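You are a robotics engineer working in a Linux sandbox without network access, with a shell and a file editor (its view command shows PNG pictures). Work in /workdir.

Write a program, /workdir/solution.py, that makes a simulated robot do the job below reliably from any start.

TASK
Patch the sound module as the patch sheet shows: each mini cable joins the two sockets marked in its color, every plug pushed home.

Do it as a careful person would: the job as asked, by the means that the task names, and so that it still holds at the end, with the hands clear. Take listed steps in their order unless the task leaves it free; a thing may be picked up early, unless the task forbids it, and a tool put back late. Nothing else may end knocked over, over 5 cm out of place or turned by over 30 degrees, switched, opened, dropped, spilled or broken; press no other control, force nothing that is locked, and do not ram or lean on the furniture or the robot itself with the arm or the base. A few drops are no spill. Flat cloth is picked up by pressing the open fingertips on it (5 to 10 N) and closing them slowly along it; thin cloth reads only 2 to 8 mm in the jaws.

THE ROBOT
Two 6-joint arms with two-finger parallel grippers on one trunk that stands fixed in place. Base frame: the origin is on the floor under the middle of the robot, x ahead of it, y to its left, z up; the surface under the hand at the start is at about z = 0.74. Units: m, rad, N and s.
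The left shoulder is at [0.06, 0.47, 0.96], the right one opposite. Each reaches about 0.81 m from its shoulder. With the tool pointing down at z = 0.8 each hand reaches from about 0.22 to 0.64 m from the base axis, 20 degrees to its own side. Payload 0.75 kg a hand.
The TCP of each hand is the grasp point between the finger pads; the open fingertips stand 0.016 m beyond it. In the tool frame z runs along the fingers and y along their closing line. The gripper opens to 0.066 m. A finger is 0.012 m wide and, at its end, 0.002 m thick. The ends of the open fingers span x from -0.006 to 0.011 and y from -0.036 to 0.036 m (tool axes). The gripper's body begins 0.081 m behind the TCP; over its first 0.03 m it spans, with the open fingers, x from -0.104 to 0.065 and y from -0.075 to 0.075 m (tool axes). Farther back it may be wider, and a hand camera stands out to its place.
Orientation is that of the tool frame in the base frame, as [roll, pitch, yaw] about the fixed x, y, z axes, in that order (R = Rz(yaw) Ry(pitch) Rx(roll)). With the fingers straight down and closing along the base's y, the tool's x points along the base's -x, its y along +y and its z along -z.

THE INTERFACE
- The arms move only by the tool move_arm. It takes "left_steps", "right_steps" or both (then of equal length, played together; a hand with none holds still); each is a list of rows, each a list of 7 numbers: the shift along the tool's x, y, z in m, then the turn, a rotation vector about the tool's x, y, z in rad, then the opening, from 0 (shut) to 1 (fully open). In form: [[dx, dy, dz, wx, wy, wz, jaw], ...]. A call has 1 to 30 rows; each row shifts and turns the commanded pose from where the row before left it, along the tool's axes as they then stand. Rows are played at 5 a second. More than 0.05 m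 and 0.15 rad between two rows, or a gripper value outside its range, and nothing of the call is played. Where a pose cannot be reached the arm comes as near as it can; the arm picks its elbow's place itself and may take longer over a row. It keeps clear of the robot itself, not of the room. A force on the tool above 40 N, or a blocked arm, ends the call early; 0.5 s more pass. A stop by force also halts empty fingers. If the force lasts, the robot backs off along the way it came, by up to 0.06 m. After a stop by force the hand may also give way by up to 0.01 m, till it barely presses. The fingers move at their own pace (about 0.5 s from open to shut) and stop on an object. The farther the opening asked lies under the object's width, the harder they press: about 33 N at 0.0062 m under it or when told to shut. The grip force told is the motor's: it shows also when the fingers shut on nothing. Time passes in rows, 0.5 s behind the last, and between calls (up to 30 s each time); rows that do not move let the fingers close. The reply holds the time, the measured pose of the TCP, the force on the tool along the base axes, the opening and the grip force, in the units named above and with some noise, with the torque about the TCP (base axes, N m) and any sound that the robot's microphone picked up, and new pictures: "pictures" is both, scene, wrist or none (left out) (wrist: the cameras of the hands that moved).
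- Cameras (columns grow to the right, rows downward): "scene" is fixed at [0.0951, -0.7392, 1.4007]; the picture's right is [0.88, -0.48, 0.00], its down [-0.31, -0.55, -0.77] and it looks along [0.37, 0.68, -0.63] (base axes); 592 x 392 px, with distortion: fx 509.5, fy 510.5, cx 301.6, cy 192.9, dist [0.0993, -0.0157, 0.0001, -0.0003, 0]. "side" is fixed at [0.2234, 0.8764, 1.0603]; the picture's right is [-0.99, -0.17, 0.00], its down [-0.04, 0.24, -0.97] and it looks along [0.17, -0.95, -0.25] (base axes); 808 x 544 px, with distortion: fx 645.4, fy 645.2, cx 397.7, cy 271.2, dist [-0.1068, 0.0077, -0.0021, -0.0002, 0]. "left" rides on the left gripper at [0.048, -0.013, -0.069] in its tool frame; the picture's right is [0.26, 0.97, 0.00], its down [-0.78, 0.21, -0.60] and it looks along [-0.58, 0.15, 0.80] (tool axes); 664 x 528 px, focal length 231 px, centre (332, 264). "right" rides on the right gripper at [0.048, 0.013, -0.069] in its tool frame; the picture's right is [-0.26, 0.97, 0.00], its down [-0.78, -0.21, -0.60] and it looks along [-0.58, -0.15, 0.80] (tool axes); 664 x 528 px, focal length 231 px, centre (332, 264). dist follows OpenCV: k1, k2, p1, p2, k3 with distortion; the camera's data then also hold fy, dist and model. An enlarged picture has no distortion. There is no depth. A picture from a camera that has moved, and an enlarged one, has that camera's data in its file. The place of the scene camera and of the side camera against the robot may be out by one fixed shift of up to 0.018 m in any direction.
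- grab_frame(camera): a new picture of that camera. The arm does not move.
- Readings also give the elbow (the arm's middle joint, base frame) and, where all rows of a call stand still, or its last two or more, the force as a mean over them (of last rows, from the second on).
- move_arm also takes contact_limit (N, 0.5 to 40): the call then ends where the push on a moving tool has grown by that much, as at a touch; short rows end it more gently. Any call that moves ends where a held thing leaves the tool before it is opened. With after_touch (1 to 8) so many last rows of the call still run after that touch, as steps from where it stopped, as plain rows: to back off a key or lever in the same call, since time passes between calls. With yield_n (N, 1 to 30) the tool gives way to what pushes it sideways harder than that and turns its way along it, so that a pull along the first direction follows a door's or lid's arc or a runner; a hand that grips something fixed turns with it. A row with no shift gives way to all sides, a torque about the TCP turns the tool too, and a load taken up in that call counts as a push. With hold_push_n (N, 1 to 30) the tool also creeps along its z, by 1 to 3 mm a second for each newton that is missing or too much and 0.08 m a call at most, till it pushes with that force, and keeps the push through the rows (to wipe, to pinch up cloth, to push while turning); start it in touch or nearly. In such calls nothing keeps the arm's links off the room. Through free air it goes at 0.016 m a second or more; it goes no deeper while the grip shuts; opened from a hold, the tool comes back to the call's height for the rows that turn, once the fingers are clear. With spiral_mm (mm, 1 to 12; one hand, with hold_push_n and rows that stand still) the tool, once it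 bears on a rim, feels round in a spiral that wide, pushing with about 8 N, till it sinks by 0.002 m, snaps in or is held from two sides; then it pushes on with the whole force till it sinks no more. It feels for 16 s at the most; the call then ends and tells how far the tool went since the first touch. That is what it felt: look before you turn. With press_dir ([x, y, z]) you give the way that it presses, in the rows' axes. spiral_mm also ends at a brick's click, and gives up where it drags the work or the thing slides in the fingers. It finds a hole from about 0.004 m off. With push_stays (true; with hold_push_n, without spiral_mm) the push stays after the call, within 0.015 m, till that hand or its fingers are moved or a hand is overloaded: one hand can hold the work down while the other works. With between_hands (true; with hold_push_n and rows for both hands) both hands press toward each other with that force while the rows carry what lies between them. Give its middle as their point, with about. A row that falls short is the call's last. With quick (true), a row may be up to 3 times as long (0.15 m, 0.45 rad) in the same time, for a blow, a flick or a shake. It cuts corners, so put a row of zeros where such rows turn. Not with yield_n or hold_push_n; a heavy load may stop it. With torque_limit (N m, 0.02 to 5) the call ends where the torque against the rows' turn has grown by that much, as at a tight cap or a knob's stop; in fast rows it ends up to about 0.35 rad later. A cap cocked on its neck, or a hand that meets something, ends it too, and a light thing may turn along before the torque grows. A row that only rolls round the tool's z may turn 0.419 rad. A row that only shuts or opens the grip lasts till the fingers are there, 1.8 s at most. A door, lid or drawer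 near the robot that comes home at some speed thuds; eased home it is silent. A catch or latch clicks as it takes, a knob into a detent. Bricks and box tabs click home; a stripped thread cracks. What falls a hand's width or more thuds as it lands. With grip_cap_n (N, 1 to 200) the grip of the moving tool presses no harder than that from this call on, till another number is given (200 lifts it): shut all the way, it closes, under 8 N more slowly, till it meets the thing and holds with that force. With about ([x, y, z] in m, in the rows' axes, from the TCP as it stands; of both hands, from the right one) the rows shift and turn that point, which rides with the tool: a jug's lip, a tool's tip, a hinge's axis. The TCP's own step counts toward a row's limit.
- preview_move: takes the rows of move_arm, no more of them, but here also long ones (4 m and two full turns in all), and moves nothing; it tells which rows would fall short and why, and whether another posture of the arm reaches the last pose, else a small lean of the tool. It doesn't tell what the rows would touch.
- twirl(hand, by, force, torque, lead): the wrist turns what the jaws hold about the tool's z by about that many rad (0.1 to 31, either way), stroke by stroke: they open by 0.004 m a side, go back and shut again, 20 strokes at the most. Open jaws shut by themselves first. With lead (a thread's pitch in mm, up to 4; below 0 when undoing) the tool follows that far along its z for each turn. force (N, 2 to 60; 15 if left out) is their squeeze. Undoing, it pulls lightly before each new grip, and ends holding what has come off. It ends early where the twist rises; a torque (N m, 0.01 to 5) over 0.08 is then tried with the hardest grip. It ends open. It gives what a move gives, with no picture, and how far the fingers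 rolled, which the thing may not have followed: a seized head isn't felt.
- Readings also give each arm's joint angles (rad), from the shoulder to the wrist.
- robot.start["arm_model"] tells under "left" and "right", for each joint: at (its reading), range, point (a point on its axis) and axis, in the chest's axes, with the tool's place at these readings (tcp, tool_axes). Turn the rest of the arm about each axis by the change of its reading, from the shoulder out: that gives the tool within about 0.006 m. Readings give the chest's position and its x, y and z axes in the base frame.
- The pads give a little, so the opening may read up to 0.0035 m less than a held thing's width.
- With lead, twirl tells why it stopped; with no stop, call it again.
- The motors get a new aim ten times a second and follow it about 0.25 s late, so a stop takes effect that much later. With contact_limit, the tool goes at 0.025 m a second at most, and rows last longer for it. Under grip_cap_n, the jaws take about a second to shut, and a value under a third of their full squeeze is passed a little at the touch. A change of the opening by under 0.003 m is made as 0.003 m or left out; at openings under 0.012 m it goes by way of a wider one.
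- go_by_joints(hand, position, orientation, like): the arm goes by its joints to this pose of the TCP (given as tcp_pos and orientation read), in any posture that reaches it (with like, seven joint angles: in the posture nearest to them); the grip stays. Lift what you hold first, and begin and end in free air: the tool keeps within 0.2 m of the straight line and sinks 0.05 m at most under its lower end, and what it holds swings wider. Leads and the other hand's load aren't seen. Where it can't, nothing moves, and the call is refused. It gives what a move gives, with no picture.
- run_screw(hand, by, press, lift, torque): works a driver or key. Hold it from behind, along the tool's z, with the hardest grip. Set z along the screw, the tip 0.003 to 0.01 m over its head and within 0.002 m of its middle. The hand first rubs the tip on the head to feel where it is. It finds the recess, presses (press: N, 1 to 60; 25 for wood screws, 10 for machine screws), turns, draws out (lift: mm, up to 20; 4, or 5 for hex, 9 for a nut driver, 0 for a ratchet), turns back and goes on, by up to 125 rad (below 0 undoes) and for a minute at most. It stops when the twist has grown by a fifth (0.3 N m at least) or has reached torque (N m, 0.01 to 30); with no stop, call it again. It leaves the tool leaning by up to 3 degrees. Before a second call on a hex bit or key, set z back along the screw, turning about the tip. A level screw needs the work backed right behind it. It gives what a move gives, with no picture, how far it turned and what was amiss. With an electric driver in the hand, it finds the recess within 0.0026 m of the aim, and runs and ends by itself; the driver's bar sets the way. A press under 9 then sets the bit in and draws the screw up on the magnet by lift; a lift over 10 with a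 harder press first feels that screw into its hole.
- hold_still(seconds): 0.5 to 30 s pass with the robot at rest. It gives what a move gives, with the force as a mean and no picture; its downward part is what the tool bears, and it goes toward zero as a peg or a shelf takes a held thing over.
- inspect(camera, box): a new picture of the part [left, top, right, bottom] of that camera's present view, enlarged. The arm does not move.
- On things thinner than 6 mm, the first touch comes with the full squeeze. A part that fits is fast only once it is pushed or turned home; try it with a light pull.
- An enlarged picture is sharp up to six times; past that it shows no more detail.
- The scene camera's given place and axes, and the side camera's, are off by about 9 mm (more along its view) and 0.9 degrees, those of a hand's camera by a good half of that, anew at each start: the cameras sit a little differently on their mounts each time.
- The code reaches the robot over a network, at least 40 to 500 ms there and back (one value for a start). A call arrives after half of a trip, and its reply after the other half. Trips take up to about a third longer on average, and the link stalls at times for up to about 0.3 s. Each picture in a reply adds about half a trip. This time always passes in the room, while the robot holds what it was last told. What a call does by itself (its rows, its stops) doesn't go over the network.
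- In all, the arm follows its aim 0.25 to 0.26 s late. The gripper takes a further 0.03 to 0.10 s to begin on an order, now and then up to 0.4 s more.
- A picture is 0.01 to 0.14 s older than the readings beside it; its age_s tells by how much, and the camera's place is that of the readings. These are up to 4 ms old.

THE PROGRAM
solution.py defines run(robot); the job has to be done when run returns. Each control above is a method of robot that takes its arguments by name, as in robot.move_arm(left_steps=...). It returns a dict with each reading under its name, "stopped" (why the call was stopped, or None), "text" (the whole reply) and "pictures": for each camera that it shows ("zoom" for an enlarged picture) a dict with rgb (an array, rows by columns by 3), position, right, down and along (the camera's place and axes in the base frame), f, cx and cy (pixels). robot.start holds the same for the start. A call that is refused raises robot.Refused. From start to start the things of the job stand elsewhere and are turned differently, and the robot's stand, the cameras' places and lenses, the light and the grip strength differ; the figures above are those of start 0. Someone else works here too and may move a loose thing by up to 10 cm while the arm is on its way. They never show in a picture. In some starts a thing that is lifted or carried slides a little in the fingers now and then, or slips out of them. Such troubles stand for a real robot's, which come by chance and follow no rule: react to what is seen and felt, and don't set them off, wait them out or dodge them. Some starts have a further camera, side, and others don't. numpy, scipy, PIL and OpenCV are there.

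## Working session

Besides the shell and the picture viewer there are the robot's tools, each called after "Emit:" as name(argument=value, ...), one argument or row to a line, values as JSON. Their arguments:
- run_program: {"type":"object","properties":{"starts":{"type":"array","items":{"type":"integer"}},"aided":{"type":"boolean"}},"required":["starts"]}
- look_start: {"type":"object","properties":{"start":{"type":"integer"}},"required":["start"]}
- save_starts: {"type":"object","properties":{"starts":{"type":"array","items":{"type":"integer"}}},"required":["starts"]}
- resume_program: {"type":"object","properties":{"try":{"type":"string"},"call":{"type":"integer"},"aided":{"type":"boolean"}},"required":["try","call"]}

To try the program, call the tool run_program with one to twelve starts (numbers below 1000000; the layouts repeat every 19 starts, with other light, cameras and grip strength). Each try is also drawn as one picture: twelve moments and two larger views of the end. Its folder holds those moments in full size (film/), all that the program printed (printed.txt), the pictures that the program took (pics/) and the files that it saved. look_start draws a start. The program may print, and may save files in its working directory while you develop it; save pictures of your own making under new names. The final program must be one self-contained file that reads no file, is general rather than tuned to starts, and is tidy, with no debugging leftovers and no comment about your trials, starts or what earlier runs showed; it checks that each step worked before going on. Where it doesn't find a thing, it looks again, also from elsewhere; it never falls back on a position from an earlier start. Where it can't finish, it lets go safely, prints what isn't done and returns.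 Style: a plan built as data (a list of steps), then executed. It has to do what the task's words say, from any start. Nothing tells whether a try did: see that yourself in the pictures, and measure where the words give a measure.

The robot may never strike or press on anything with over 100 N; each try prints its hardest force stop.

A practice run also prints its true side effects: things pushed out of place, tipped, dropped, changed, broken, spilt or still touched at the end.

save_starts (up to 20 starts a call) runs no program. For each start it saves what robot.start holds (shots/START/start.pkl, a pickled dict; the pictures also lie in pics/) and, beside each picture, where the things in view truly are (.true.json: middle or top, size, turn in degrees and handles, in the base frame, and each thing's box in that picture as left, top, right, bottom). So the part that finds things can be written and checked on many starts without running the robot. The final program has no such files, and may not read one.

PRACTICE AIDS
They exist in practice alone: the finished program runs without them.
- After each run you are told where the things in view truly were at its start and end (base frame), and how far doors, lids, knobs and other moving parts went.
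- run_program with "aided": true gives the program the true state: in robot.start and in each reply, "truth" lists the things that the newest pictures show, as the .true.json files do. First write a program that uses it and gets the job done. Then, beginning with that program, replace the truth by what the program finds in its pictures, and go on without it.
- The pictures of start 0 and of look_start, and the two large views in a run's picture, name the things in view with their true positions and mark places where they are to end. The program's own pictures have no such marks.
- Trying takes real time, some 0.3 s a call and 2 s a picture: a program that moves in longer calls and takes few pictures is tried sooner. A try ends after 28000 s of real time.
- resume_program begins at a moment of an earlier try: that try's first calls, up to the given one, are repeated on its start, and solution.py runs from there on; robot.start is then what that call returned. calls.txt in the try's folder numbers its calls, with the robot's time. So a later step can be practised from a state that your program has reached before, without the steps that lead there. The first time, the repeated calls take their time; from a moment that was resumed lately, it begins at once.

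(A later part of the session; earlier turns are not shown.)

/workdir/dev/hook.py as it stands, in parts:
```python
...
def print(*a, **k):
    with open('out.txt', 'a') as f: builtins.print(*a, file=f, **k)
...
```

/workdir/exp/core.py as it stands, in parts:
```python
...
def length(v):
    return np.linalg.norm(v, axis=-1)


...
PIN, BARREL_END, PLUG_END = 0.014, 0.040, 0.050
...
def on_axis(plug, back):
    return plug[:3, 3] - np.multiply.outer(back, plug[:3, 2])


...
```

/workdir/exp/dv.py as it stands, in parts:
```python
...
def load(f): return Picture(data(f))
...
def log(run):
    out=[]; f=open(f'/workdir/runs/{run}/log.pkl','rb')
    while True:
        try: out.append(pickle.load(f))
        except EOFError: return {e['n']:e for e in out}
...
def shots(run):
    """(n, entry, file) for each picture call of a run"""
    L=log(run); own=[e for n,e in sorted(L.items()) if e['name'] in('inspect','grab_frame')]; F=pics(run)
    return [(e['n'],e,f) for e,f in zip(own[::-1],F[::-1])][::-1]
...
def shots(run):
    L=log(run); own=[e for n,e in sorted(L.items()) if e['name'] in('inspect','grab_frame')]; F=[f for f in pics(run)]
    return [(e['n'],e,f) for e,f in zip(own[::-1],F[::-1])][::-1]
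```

View /workdir/v/a.png

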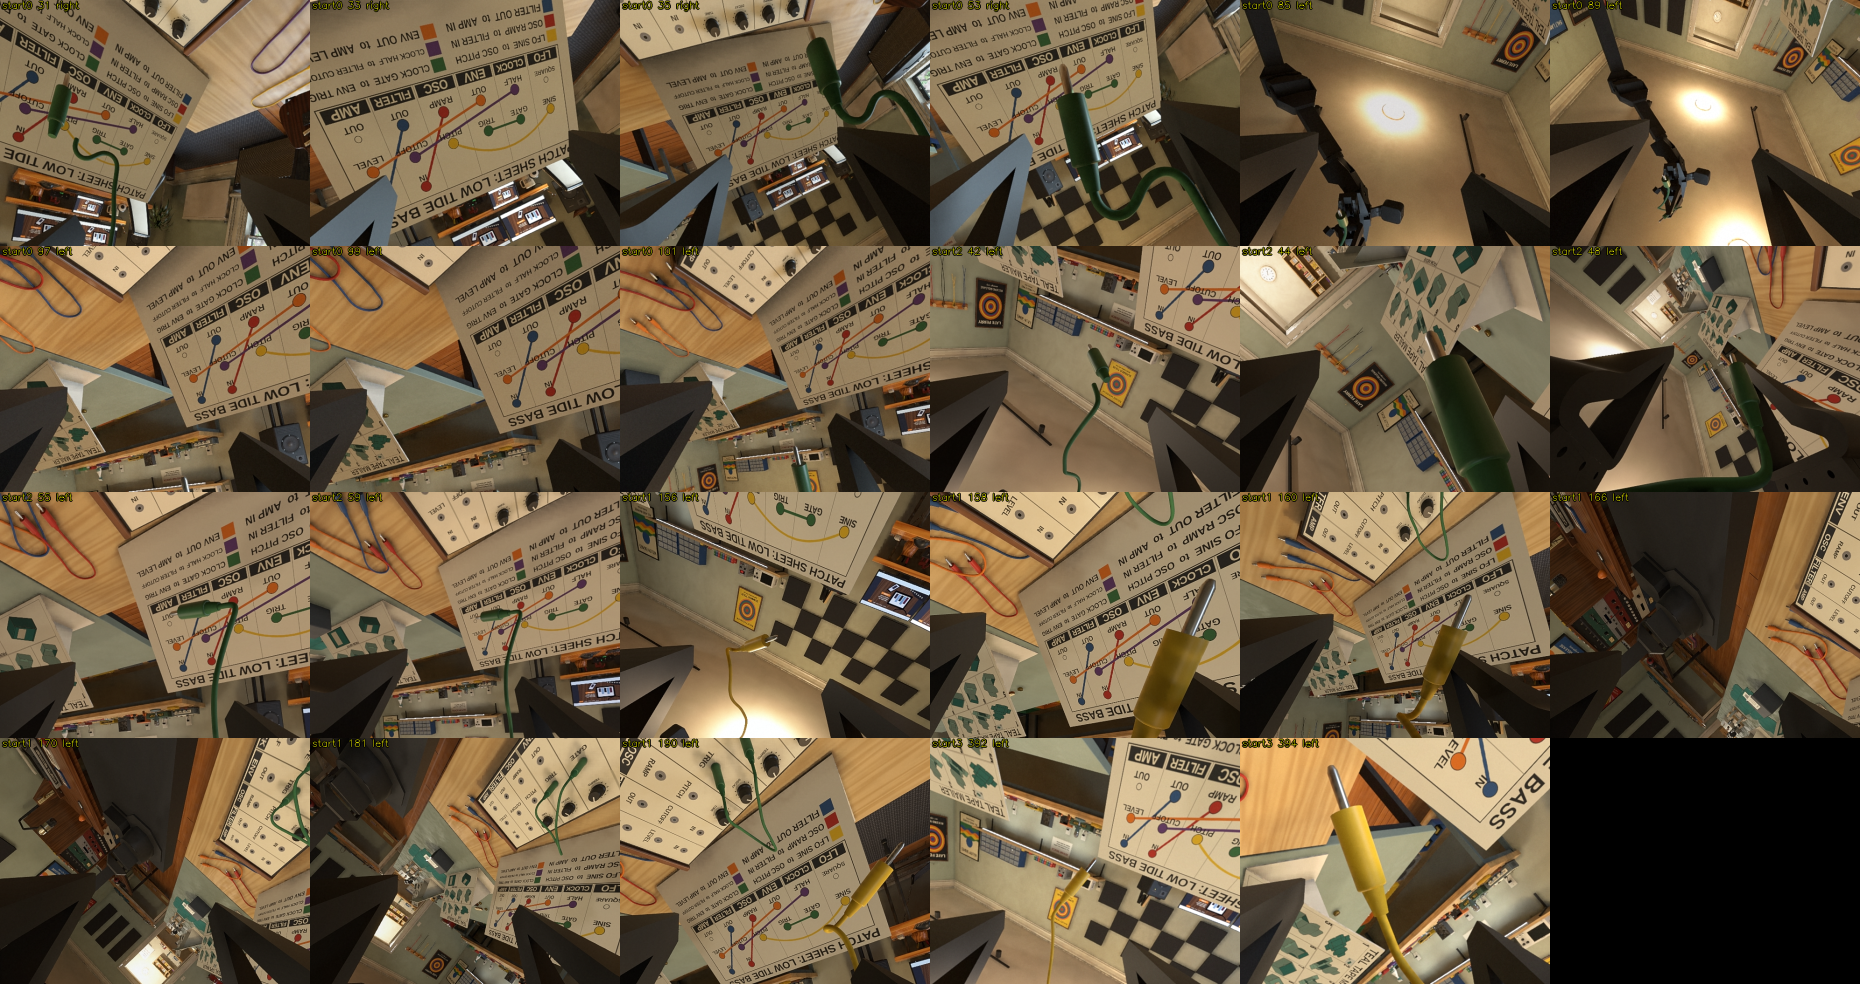

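View /workdir/runs/024_start2/film.png

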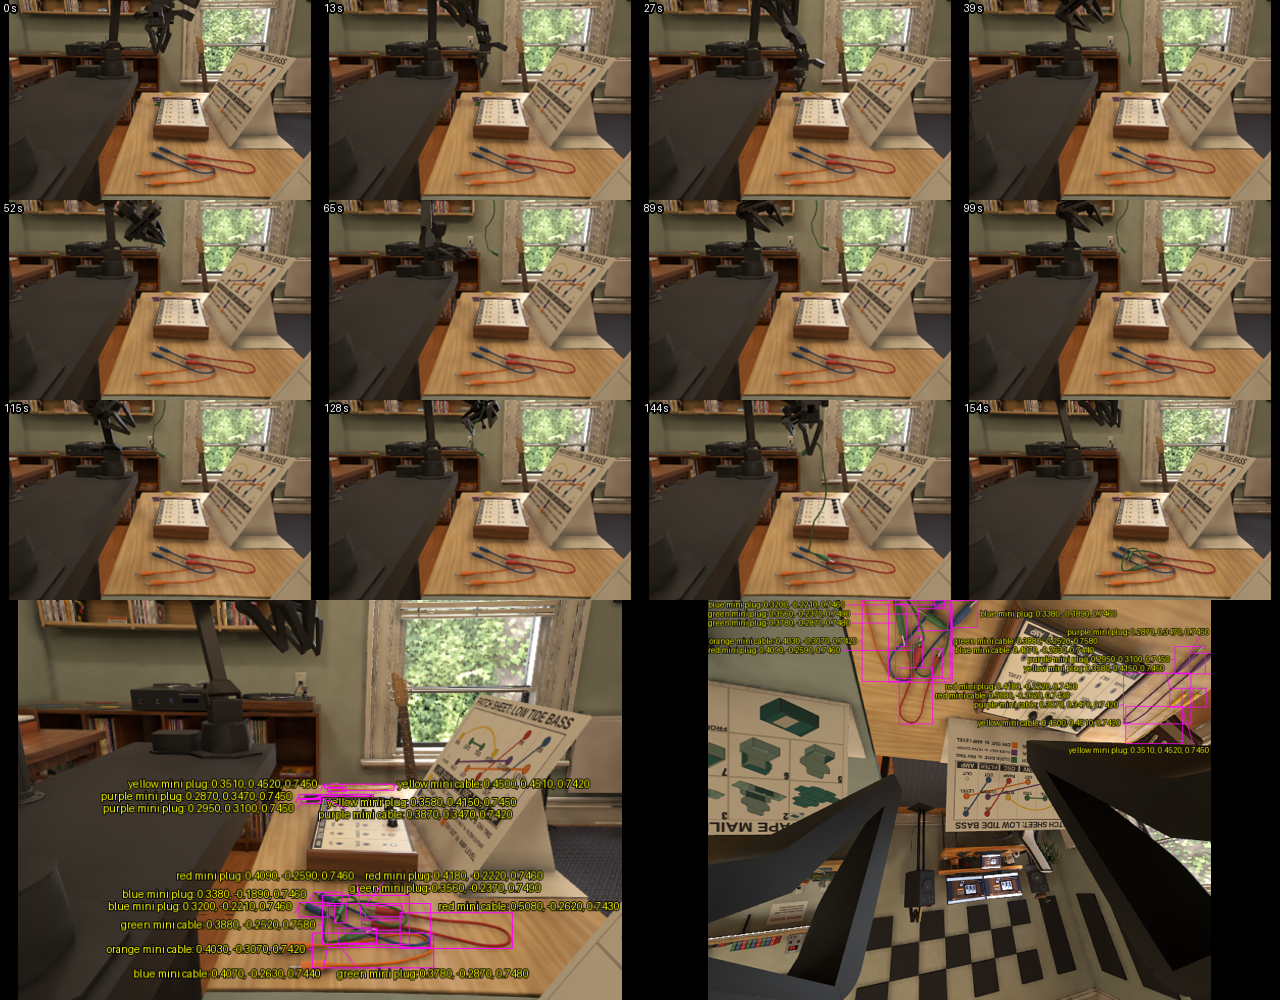

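```bash
cd /workdir/exp && python3 - <<'EOF'
from dv import *
for run in sorted(glob.glob('/workdir/runs/02[0-4]_start*')):
    run=run.split('/')[-1]
    try: L=log(run)
    except Exception: continue
    prev=0; 
    for n,e in sorted(L.items()):
        both=all(a['grip'] for a in e['arms'])
        if both and prev==1:
            P=[a['pose']@a['grip']['plug'] for a in e['arms']]; E=[on_axis(p,PLUG_END) for p in P]; top=int(E[1][2]>E[0][2])
            print(run,n,e['arms'][0]['grip']['colour'],'span',round(length(E[0]-E[1]),3),(E[top]-E[1-top]).round(3),'leaving',-P[top][:3,2].round(2))
        prev=prev+1 if both else 0
for s in (0,1,2):
    T=json.load(open(glob.glob(f'/workdir/shots/{s}/pics/*scene*.true.json')[0]))
    for t in (T if isinstance(T,list) else T.get('things',T)):
        if 'cable' in str(t)[:60]: print(s,str(t)[:260])
EOF
```

```text
020_start0 36 yellow span 0.284 [-0.04   0.002  0.281] leaving [ 0.88  0.41 -0.23]
020_start0 52 yellow span 0.272 [-0.03   0.021  0.27 ] leaving [ 0.46 -0.88  0.11]
020_start1 36 yellow span 0.294 [-0.037 -0.002  0.291] leaving [ 0.76  0.46 -0.46]
020_start1 51 yellow span 0.247 [-0.02   0.004  0.247] leaving [ 0.38 -0.93  0.01]
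020_start2 34 yellow span 0.28 [-0.039  0.008  0.278] leaving [0.94 0.35 0.01]
020_start2 48 yellow span 0.281 [-0.029  0.031  0.278] leaving [ 0.48 -0.87  0.  ]
021_start0 39 yellow span 0.279 [-0.041  0.002  0.276] leaving [ 0.88  0.42 -0.23]
021_start0 53 yellow span 0.273 [-0.029  0.019  0.271] leaving [ 0.53 -0.85 -0.01]
023_start0 35 green span 0.25 [-0.03   0.034  0.246] leaving [0.98 0.18 0.03]
023_start2 60 green span 0.286 [-0.042  0.02   0.282] leaving [ 0.94  0.34 -0.  ]
023_start2 78 green span 0.241 [-0.055  0.001  0.235] leaving [ 0.3  -0.94  0.12]
023_start3 47 green span 0.273 [-0.004  0.04   0.27 ] leaving [-0.65 -0.76 -0.02]
023_start3 65 green span 0.187 [0.031 0.001 0.185] leaving [ 0.48 -0.87  0.07]
023_start3 170 yellow span 0.277 [-0.04   0.014  0.274] leaving [0.98 0.18 0.02]
023_start3 188 yellow span 0.256 [-0.038  0.031  0.252] leaving [ 0.51 -0.86  0.06]
024_start0 78 green span 0.247 [-0.032  0.023  0.244] leaving [ 0.99 -0.06 -0.14]
024_start0 116 green span 0.139 [ 0.023 -0.014  0.137] leaving [ 0.68 -0.74  0.03]
024_start1 38 green span 0.274 [-0.048 -0.001  0.27 ] leaving [ 0.78  0.61 -0.12]
024_start1 55 green span 0.259 [ 0.024 -0.03   0.256] leaving [-0.97 -0.17  0.17]
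024_start1 149 yellow span 0.294 [-0.033 -0.002  0.293] leaving [ 0.75  0.48 -0.47]
024_start2 36 green span 0.29 [-0.043  0.009  0.286] leaving [ 0.88  0.4  -0.26]
024_start3 36 green span 0.205 [-0.036 -0.006  0.202] leaving [0.89 0.46 0.07]
024_start3 53 green span 0.231 [-0.023  0.012  0.229] leaving [ 0.35 -0.92  0.18]
024_start3 386 yellow span 0.28 [-0.052  0.013  0.275] leaving [0.92 0.39 0.04]
0 {'name': 'yellow mini cable', 'centre': [0.493, 0.395, 0.742], 'corners': [[0.549, 0.423, 0.742], [0.417, 0.396, 0.745], [0.426, 0.359, 0.745], [0.555, 0.39, 0.742]], 'top_z': 0.745, 'box': [196, 92, 247, 114]}
0 {'name': 'green mini cable', 'centre': [0.554, 0.212, 0.742], 'corners': [[0.556, 0.276, 0.742], [0.514, 0.159, 0.742], [0.563, 0.164, 0.742], [0.576, 0.272, 0.742]], 'top_z': 0.745, 'box': [264, 115, 291, 140]}
0 {'name': 'red mini cable', 'centre': [0.402, -0.258, 0.747], 'corners': [[0.446, -0.222, 0.752], [0.327, -0.263, 0.745], [0.339, -0.299, 0.745], [0.458, -0.26, 0.746]], 'top_z': 0.755, 'box': [284, 258, 352, 317]}
0 {'name': 'purple mini cable', 'centre': [0.44, 0.289, 0.742], 'corners': [[0.488, 0.328, 0.742], [0.365, 0.273, 0.745], [0.382, 0.239, 0.745], [0.502, 0.298, 0.742]], 'top_z': 0.745, 'box': [193, 114, 235, 142]}
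0 {'name': 'blue mini cable', 'centre': [0.491, -0.252, 0.742], 'corners': [[0.428, -0.208, 0.745], [0.415, -0.244, 0.745], [0.539, -0.288, 0.742], [0.553, -0.259, 0.742]], 'top_z': 0.745, 'box': [321, 251, 402, 277]}
0 {'name': 'orange mini cable', 'centre': [0.488, -0.416, 0.742], 'corners': [[0.435, -0.361, 0.745], [0.415, -0.393, 0.745], [0.527, -0.464, 0.742], [0.546, -0.436, 0.742]], 'top_z': 0.745, 'box': [375, 321, 472, 355]}
1 {'name': 'yellow mini cable', 'centre': [0.414, 0.289, 0.742], 'corners': [[0.469, 0.316, 0.742], [0.337, 0.29, 0.745], [0.346, 0.253, 0.745], [0.476, 0.283, 0.742]], 'top_z': 0.745, 'box': [460, 264, 518, 332]}
1 {'name': 'green mini cable', 'centre': [0.445, 0.129, 0.744], 'corners': [[0.5, 0.149, 0.744], [0.37, 0.142, 0.746], [0.373, 0.105, 0.745], [0.504, 0.118, 0.742]], 'top_z': 0.746, 'box': [383, 276, 425, 346]}
1 {'name': 'red mini cable', 'centre': [0.502, -0.425, 0.742], 'corners': [[0.443, -0.377, 0.745], [0.427, -0.411, 0.745], [0.546, -0.463, 0.742], [0.562, -0.434, 0.742]], 'top_z': 0.745, 'box': [36, 304, 114, 382]}
1 {'name': 'purple mini cable', 'centre': [0.368, 0.151, 0.742], 'corners': [[0.295, 0.174, 0.745], [0.293, 0.136, 0.745], [0.426, 0.13, 0.742], [0.429, 0.163, 0.742]], 'top_z': 0.745, 'box': [393, 246, 425, 308]}
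1 {'name': 'blue mini cable', 'centre': [0.414, -0.298, 0.742], 'corners': [[0.465, -0.26, 0.742], [0.338, -0.308, 0.745], [0.352, -0.343, 0.745], [0.474, -0.292, 0.742]], 'top_z': 0.745, 'box': [144, 264, 182, 330]}
1 {'name': 'orange mini cable', 'centre': [0.38, -0.383, 0.746], 'corners': [[0.414, -0.337, 0.743], [0.308, -0.41, 0.745], [0.331, -0.44, 0.745], [0.437, -0.371, 0.752]], 'top_z': 0.754, 'box': [95, 252, 144, 308]}
2 {'name': 'yellow mini cable', 'centre': [0.45, 0.451, 0.742], 'corners': [[0.507, 0.476, 0.742], [0.374, 0.456, 0.745], [0.381, 0.419, 0.745], [0.511, 0.443, 0.742]], 'top_z': 0.745, 'box': [318, 180, 368, 186]}
2 {'name': 'green mini cable', 'centre': [0.405, 0.241, 0.742], 'corners': [[0.334, 0.27, 0.745], [0.329, 0.232, 0.745], [0.456, 0.215, 0.742], [0.462, 0.249, 0.742]], 'top_z': 0.745}
2 {'name': 'red mini cable', 'centre': [0.508, -0.262, 0.743], 'corners': [[0.44, -0.228, 0.745], [0.432, -0.263, 0.747], [0.558, -0.291, 0.742], [0.568, -0.26, 0.742]], 'top_z': 0.747, 'box': [374, 306, 484, 341]}
2 {'name': 'purple mini cable', 'centre': [0.387, 0.347, 0.742], 'corners': [[0.443, 0.373, 0.742], [0.31, 0.351, 0.745], [0.317, 0.314, 0.745], [0.448, 0.34, 0.742]], 'top_z': 0.745, 'box': [294, 190, 348, 192]}
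2 {'name': 'blue mini cable', 'centre': [0.407, -0.263, 0.745], 'corners': [[0.356, -0.204, 0.745], [0.338, -0.234, 0.745], [0.446, -0.31, 0.749], [0.466, -0.284, 0.745]], 'top_z': 0.749, 'box': [302, 297, 405, 341]}
2 {'name': 'orange mini cable', 'centre': [0.403, -0.307, 0.742], 'corners': [[0.455, -0.275, 0.742], [0.319, -0.306, 0.745], [0.345, -0.344, 0.745], [0.466, -0.307, 0.742]], 'top_z': 0.745, 'box': [287, 326, 407, 360]}
```

```bash
cd /workdir/exp && python3 - <<'EOF'
from dv import *
L=log('024_start1'); t=0
for n,e in sorted(L.items()):
    if n>76: break
    rows=max([len(v) for k,v in e['kw'].items() if k.endswith('steps')]+[0])
    if e['name'] in('move_arm','hold_still'): print(f"{n}:{''.join(k[0] for k in e['kw'] if k.endswith('steps'))}{rows}{'c' if 'contact_limit' in e['kw'] else ''}{'g' if 'grip_cap_n' in e['kw'] else ''}={e['t']-t:.1f}",end='  '); t=e['t']
    else: print('P',end=' ')
EOF
cd /workdir; grep -E "home|shut" runs/024_start1/out.txt | cut -c1-75 | head -24; grep -E "home|shut" runs/024_start3/out.txt | cut -c1-75 | head -32
```

```text
1:lr7=2.1  P P 4:lr9=3.4  P 6:lr10=3.1  P P 9:lr6=3.1  P 11:lr3=1.7  P 13:l2=1.4  P 15:l2c=2.0  P 17:l1c=1.9  P 19:l1g=2.0  20:l2=1.1  21:l1g=1.3  22:l4=1.4  23:l19=4.4  P 25:lr13=3.6  26:0=2.6  P 28:r10=3.0  P 30:r2=1.2  P 32:r3=1.5  P 34:r1=1.1  P 36:r1=1.4  P P 39:r3=1.7  40:lr28=6.2  41:l1=1.2  42:l3=1.3  43:0=2.6  P 45:l9=2.7  P 47:l3=1.4  P 49:l1=1.1  P 51:l1=1.2  P 53:l1=1.5  P 55:lr16=4.0  56:lr16=3.8  P 58:r5=2.0  P 60:r2=1.3  P 62:r2=1.3  P 64:r2=1.4  P 66:r2=1.2  P 68:r2=1.4  P 70:r5=1.9  P 72:r7=2.4  P 74:r1=1.3  75:r6=1.8  76:lr13=3.2     home [ 4.8 -8.5 55.6] 0.0 [-1.    0.04 -0.06] False [1.1 0.6 1.5]
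   home [ 3.9 -4.  14.2] 0.0 [-0.99  0.06 -0.1 ] False [-2.9  3.3  2.3]
   home [ 1.8 -5.4  1.7] 0.0 [-0.99  0.06 -0.12] True [-1.1  0.6  7. ]
   home [ 2.1 -3.6  1.7] 0.0 [-0.99  0.06 -0.11] True [ 0.6 -0.2  4.5]
   shut 0.0095 [ 1.1 -1.8 -2.4]
   home [-20.1   2.1  16.3] 4.9 [-0.1  -0.07 -0.99] False [-2.7 -2.9 -0.1]
   home [-0.3  6.5 -7.9] 8.3 [-0.07  0.06 -1.  ] False [-3.7 -4.5 -0.3]
   home [-3.7  0.2 -5.2] 3.5 [-0.08 -0.01 -1.  ] False [ 4.2  4.3 -0.8]
   home [ 1.1  1.4 -0.1] 2.0 [-0.08  0.02 -1.  ] False [-1.1  0.3 -2.7]
   shut 0.0095 [-0.9  0.4  0.2]
   home [-5.6 26.6 36.5] 1.1 [-0.18 -0.11 -0.98] False [-1.4  4.9 -1.9]
   home [ 6.4 -0.6  0.4] 2.8 [-0.17 -0.13 -0.98] False [-0.5 -0.7  2.2]
   home [-2.2 -1.2 -3. ] 0.0 [-0.22 -0.11 -0.97] False [ 2.2 -3.8  0.1]
   home [0.2 1.  1.4] 1.2 [-0.19 -0.12 -0.97] False [ 0.2 -1.1 -3. ]
   shut 0.0095 [ 0.6 -2.5 -0.1]
   home [  6.7 -12.7  57.2] 0.0 [-0.99 -0.09  0.09] False [ 0.2 -0.8  2.1]
   home [ 0.9 -5.3 21.8] 0.0 [-0.99 -0.09  0.06] False [0.7 0.6 2.7]
   home [ 0.3 -1.   0.2] 0.0 [-1.   -0.09  0.02] False [-2.7  2.3  2.2]
   shut 0.0095 [ 0.3 -1.3 -2.9]
   home [ -2.2 -11.4  20.9] 1.0 [-0.09 -0.04 -1.  ] False [-1.4 -4.5  0.2]
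   home [-6.1 -7.3 -1. ] 8.4 [-0.19 -0.11 -0.98] False [-1.3 -4.   0.8]
   home [ -3.8  -1.3 -10.8] 0.8 [-0.22 -0.12 -0.97] False [-1.9 -5.7 -1.4]
   home [ 0.9  1.4 -5.1] 7.7 [-0.11 -0.07 -0.99] False [ 0.4 -1.1 -2.1]
   home [ 1.1  0.7 -0. ] 1.7 [-0.09 -0.05 -0.99] False [ 2.   7.1 -0.2]
   home [-0.8 -8.4 52.8] 0.0 [-0.89  0.46 -0.04] False [ 0.2 -0.9  2.3]
   home [-2.4 -3.7 18.9] 0.0 [-0.88  0.47 -0.06] False [ 1.  -0.3  1.4]
   home [-2.1 -2.8  4.1] 0.0 [-0.88  0.48  0.02] True [-3.2  0.4  0.2]
   shut 0.0095 [ 2.8 -1.4 -2.5]
   home [ 1.1  6.6 36.8] 2.7 [-0.11  0.17 -0.98] False [-4.7 -4.5 -1.7]
   home [-0.7  1.9 -6.5] 0.8 [-0.16  0.11 -0.98] False [-3.9 -5.2 -1.2]
   home [ 0.4  1.5 -3.8] 1.1 [-0.14  0.14 -0.98] False [4.7 5.5 0. ]
   home [-1.8  1.  -0.5] 1.5 [-0.14  0.14 -0.98] False [6.1 5.2 1.6]
   shut 0.0093 [1.6 1.4 0.2]
   home [ 9.  19.3 46.6] 11.6 [ 0.41  0.34 -0.85] False [-3.6  7.5 -1.7]
   home [-0.8 -5.3 17.6] 14.1 [ 0.58  0.19 -0.8 ] False [ 3.7 -7.  -0.2]
   home [-3.1 -7.3 -3.5] 2.3 [ 0.54  0.2  -0.81] False [-0.4 -2.3  0.5]
   home [-2.4 -2.3  0. ] 3.4 [ 0.53  0.21 -0.82] False [-1.9  5.7  0.1]
   shut 0.0093 [-2.1  4.8  0.2]
   home [-0.7 -3.9 61.8] 0.0 [-0.97  0.23  0.01] False [ 0.1 -0.7  0.8]
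   home [-1.5 -0.9 21.5] 0.0 [-0.97  0.23  0.02] False [-0.4 -1.   2.4]
   home [-0.4  0.3 -1. ] 0.0 [-0.97  0.23  0.02] False [-2.   2.1  2.7]
   shut 0.0096 [ 1.6 -0.2 -4.4]
   home [-4.3  2.7 36.2] 2.4 [-0.01 -0.01 -1.  ] False [-3.6 -4.5 -0.9]
   home [-3.7  3.9 -4.3] 4.3 [-0.09 -0.09 -0.99] False [-4.2 -3.1  0.2]
   home [-3.   3.2 -7.2] 1.2 [-0.08 -0.08 -0.99] False [-6.4 -4.9 -0.6]
   home [-2.9  0.7 -5.7] 1.6 [-0.09 -0.09 -0.99] False [ 0.5  0.  -2.4]
   home [ 2.3 -3.8  4. ] 1.1 [-0.09 -0.1  -0.99] False [ 0.   0.7 -2.7]
   home [ 3.7 -1.5  1.2] 5.0 [-0.04 -0.05 -1.  ] False [0.5 0.5 2.2]
   home [2.  0.3 3.1] 0.4 [-0.03 -0.04 -1.  ] False [ 6.5  5.4 -0.1]
   home [-1.5 -1.1 -1. ] 3.0 [-0.08 -0.08 -0.99] False [-0.4 -0.2  1.4]
   shut 0.0096 [-2.4 -0.6 -0.1]
   home [ 12.4 -13.   13.6] 22.3 [-0.04  0.53 -0.85] False [-5.   8.1 -2.2]
```

```bash
cd /workdir/exp && python3 - <<'EOF'
from dv import *
import os
for r in range(4):
    run=f'024_start{r}'; S=shots(run); t0=os.path.getmtime(f'/workdir/runs/{run}/start.pkl')
    print(r,[(n,round(e['t']),round(os.path.getmtime(f)-t0)) for n,e,f in S[::max(1,len(S)//9)]], round(os.path.getmtime(f'/workdir/runs/{run}/out.txt')-t0), time.ctime(t0))
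EOF
nproc; uptime
```

```text
0 [(2, 1, -1798461469), (37, 43, -1798461469), (73, 73, -1798461469), (111, 123, -1798461469), (143, 152, -1798461469), (175, 177, -1798461469), (207, 202, -1798461469), (241, 230, -1798461469), (273, 255, -1798461469), (305, 280, -1798461469)] 2642 Mon Dec 28 12:37:49 2026
1 [(2, 2, -1798461469), (18, 19, -1798461469), (44, 56, -1798461469), (63, 77, -1798461469), (83, 96, -1798461469), (101, 109, -1798461469), (121, 128, -1798461469), (144, 156, -1798461469), (166, 189, -1798461469), (185, 207, -1798461469)] 1488 Mon Dec 28 12:37:49 2026
2 [(2, 1, -1798461468), (8, 9, -1798461468), (16, 20, -1798461468), (29, 44, -1798461468), (36, 50, -1798461468), (48, 78, -1798461468), (57, 94, -1798461468), (66, 107, -1798461468), (74, 116, -1798461468), (85, 137, -1798461468)] 822 Mon Dec 28 12:37:48 2026
3 [(2, 1, -1798461467), (48, 59, -1798461467), (88, 95, -1798461467), (128, 128, -1798461467), (170, 158, -1798461467), (210, 189, -1798461467), (252, 222, -1798461467), (292, 252, -1798461467), (336, 290, -1798461467), (383, 337, -1798461467)] 2719 Mon Dec 28 12:37:46 2026
2
 13:53:52 up  5:10,  0 users,  load average: 0.00, 0.02, 0.00
```

```bash
cd /workdir/runs && for d in 011_start*; do echo $d $(ls $d | tr '\n' ' ') $(stat -c %y $d/printed.txt | cut -c12-19) $(stat -c %w $d | cut -c12-19); done
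```

```text
011_start0 calls.txt film film.png pics printed.txt solution.py 09:37:38 09:37:03
011_start1 calls.txt film film.png pics printed.txt solution.py 09:37:45 09:37:01
011_start2 calls.txt film film.png pics printed.txt solution.py 09:38:18 09:37:36
011_start3 calls.txt film film.png pics printed.txt solution.py 09:36:59 09:36:26
011_start4 calls.txt film film.png pics printed.txt solution.py 09:37:44 09:37:03
011_start5 calls.txt film film.png pics printed.txt solution.py 09:37:13 09:36:29
011_start6 calls.txt film film.png pics printed.txt solution.py 09:37:03 09:36:28
011_start7 calls.txt film film.png pics printed.txt solution.py 09:37:12 09:36:28
011_start8 calls.txt film film.png pics printed.txt solution.py 09:38:23 09:37:35
011_start9 calls.txt film film.png pics printed.txt solution.py 09:37:51 09:36:59
```

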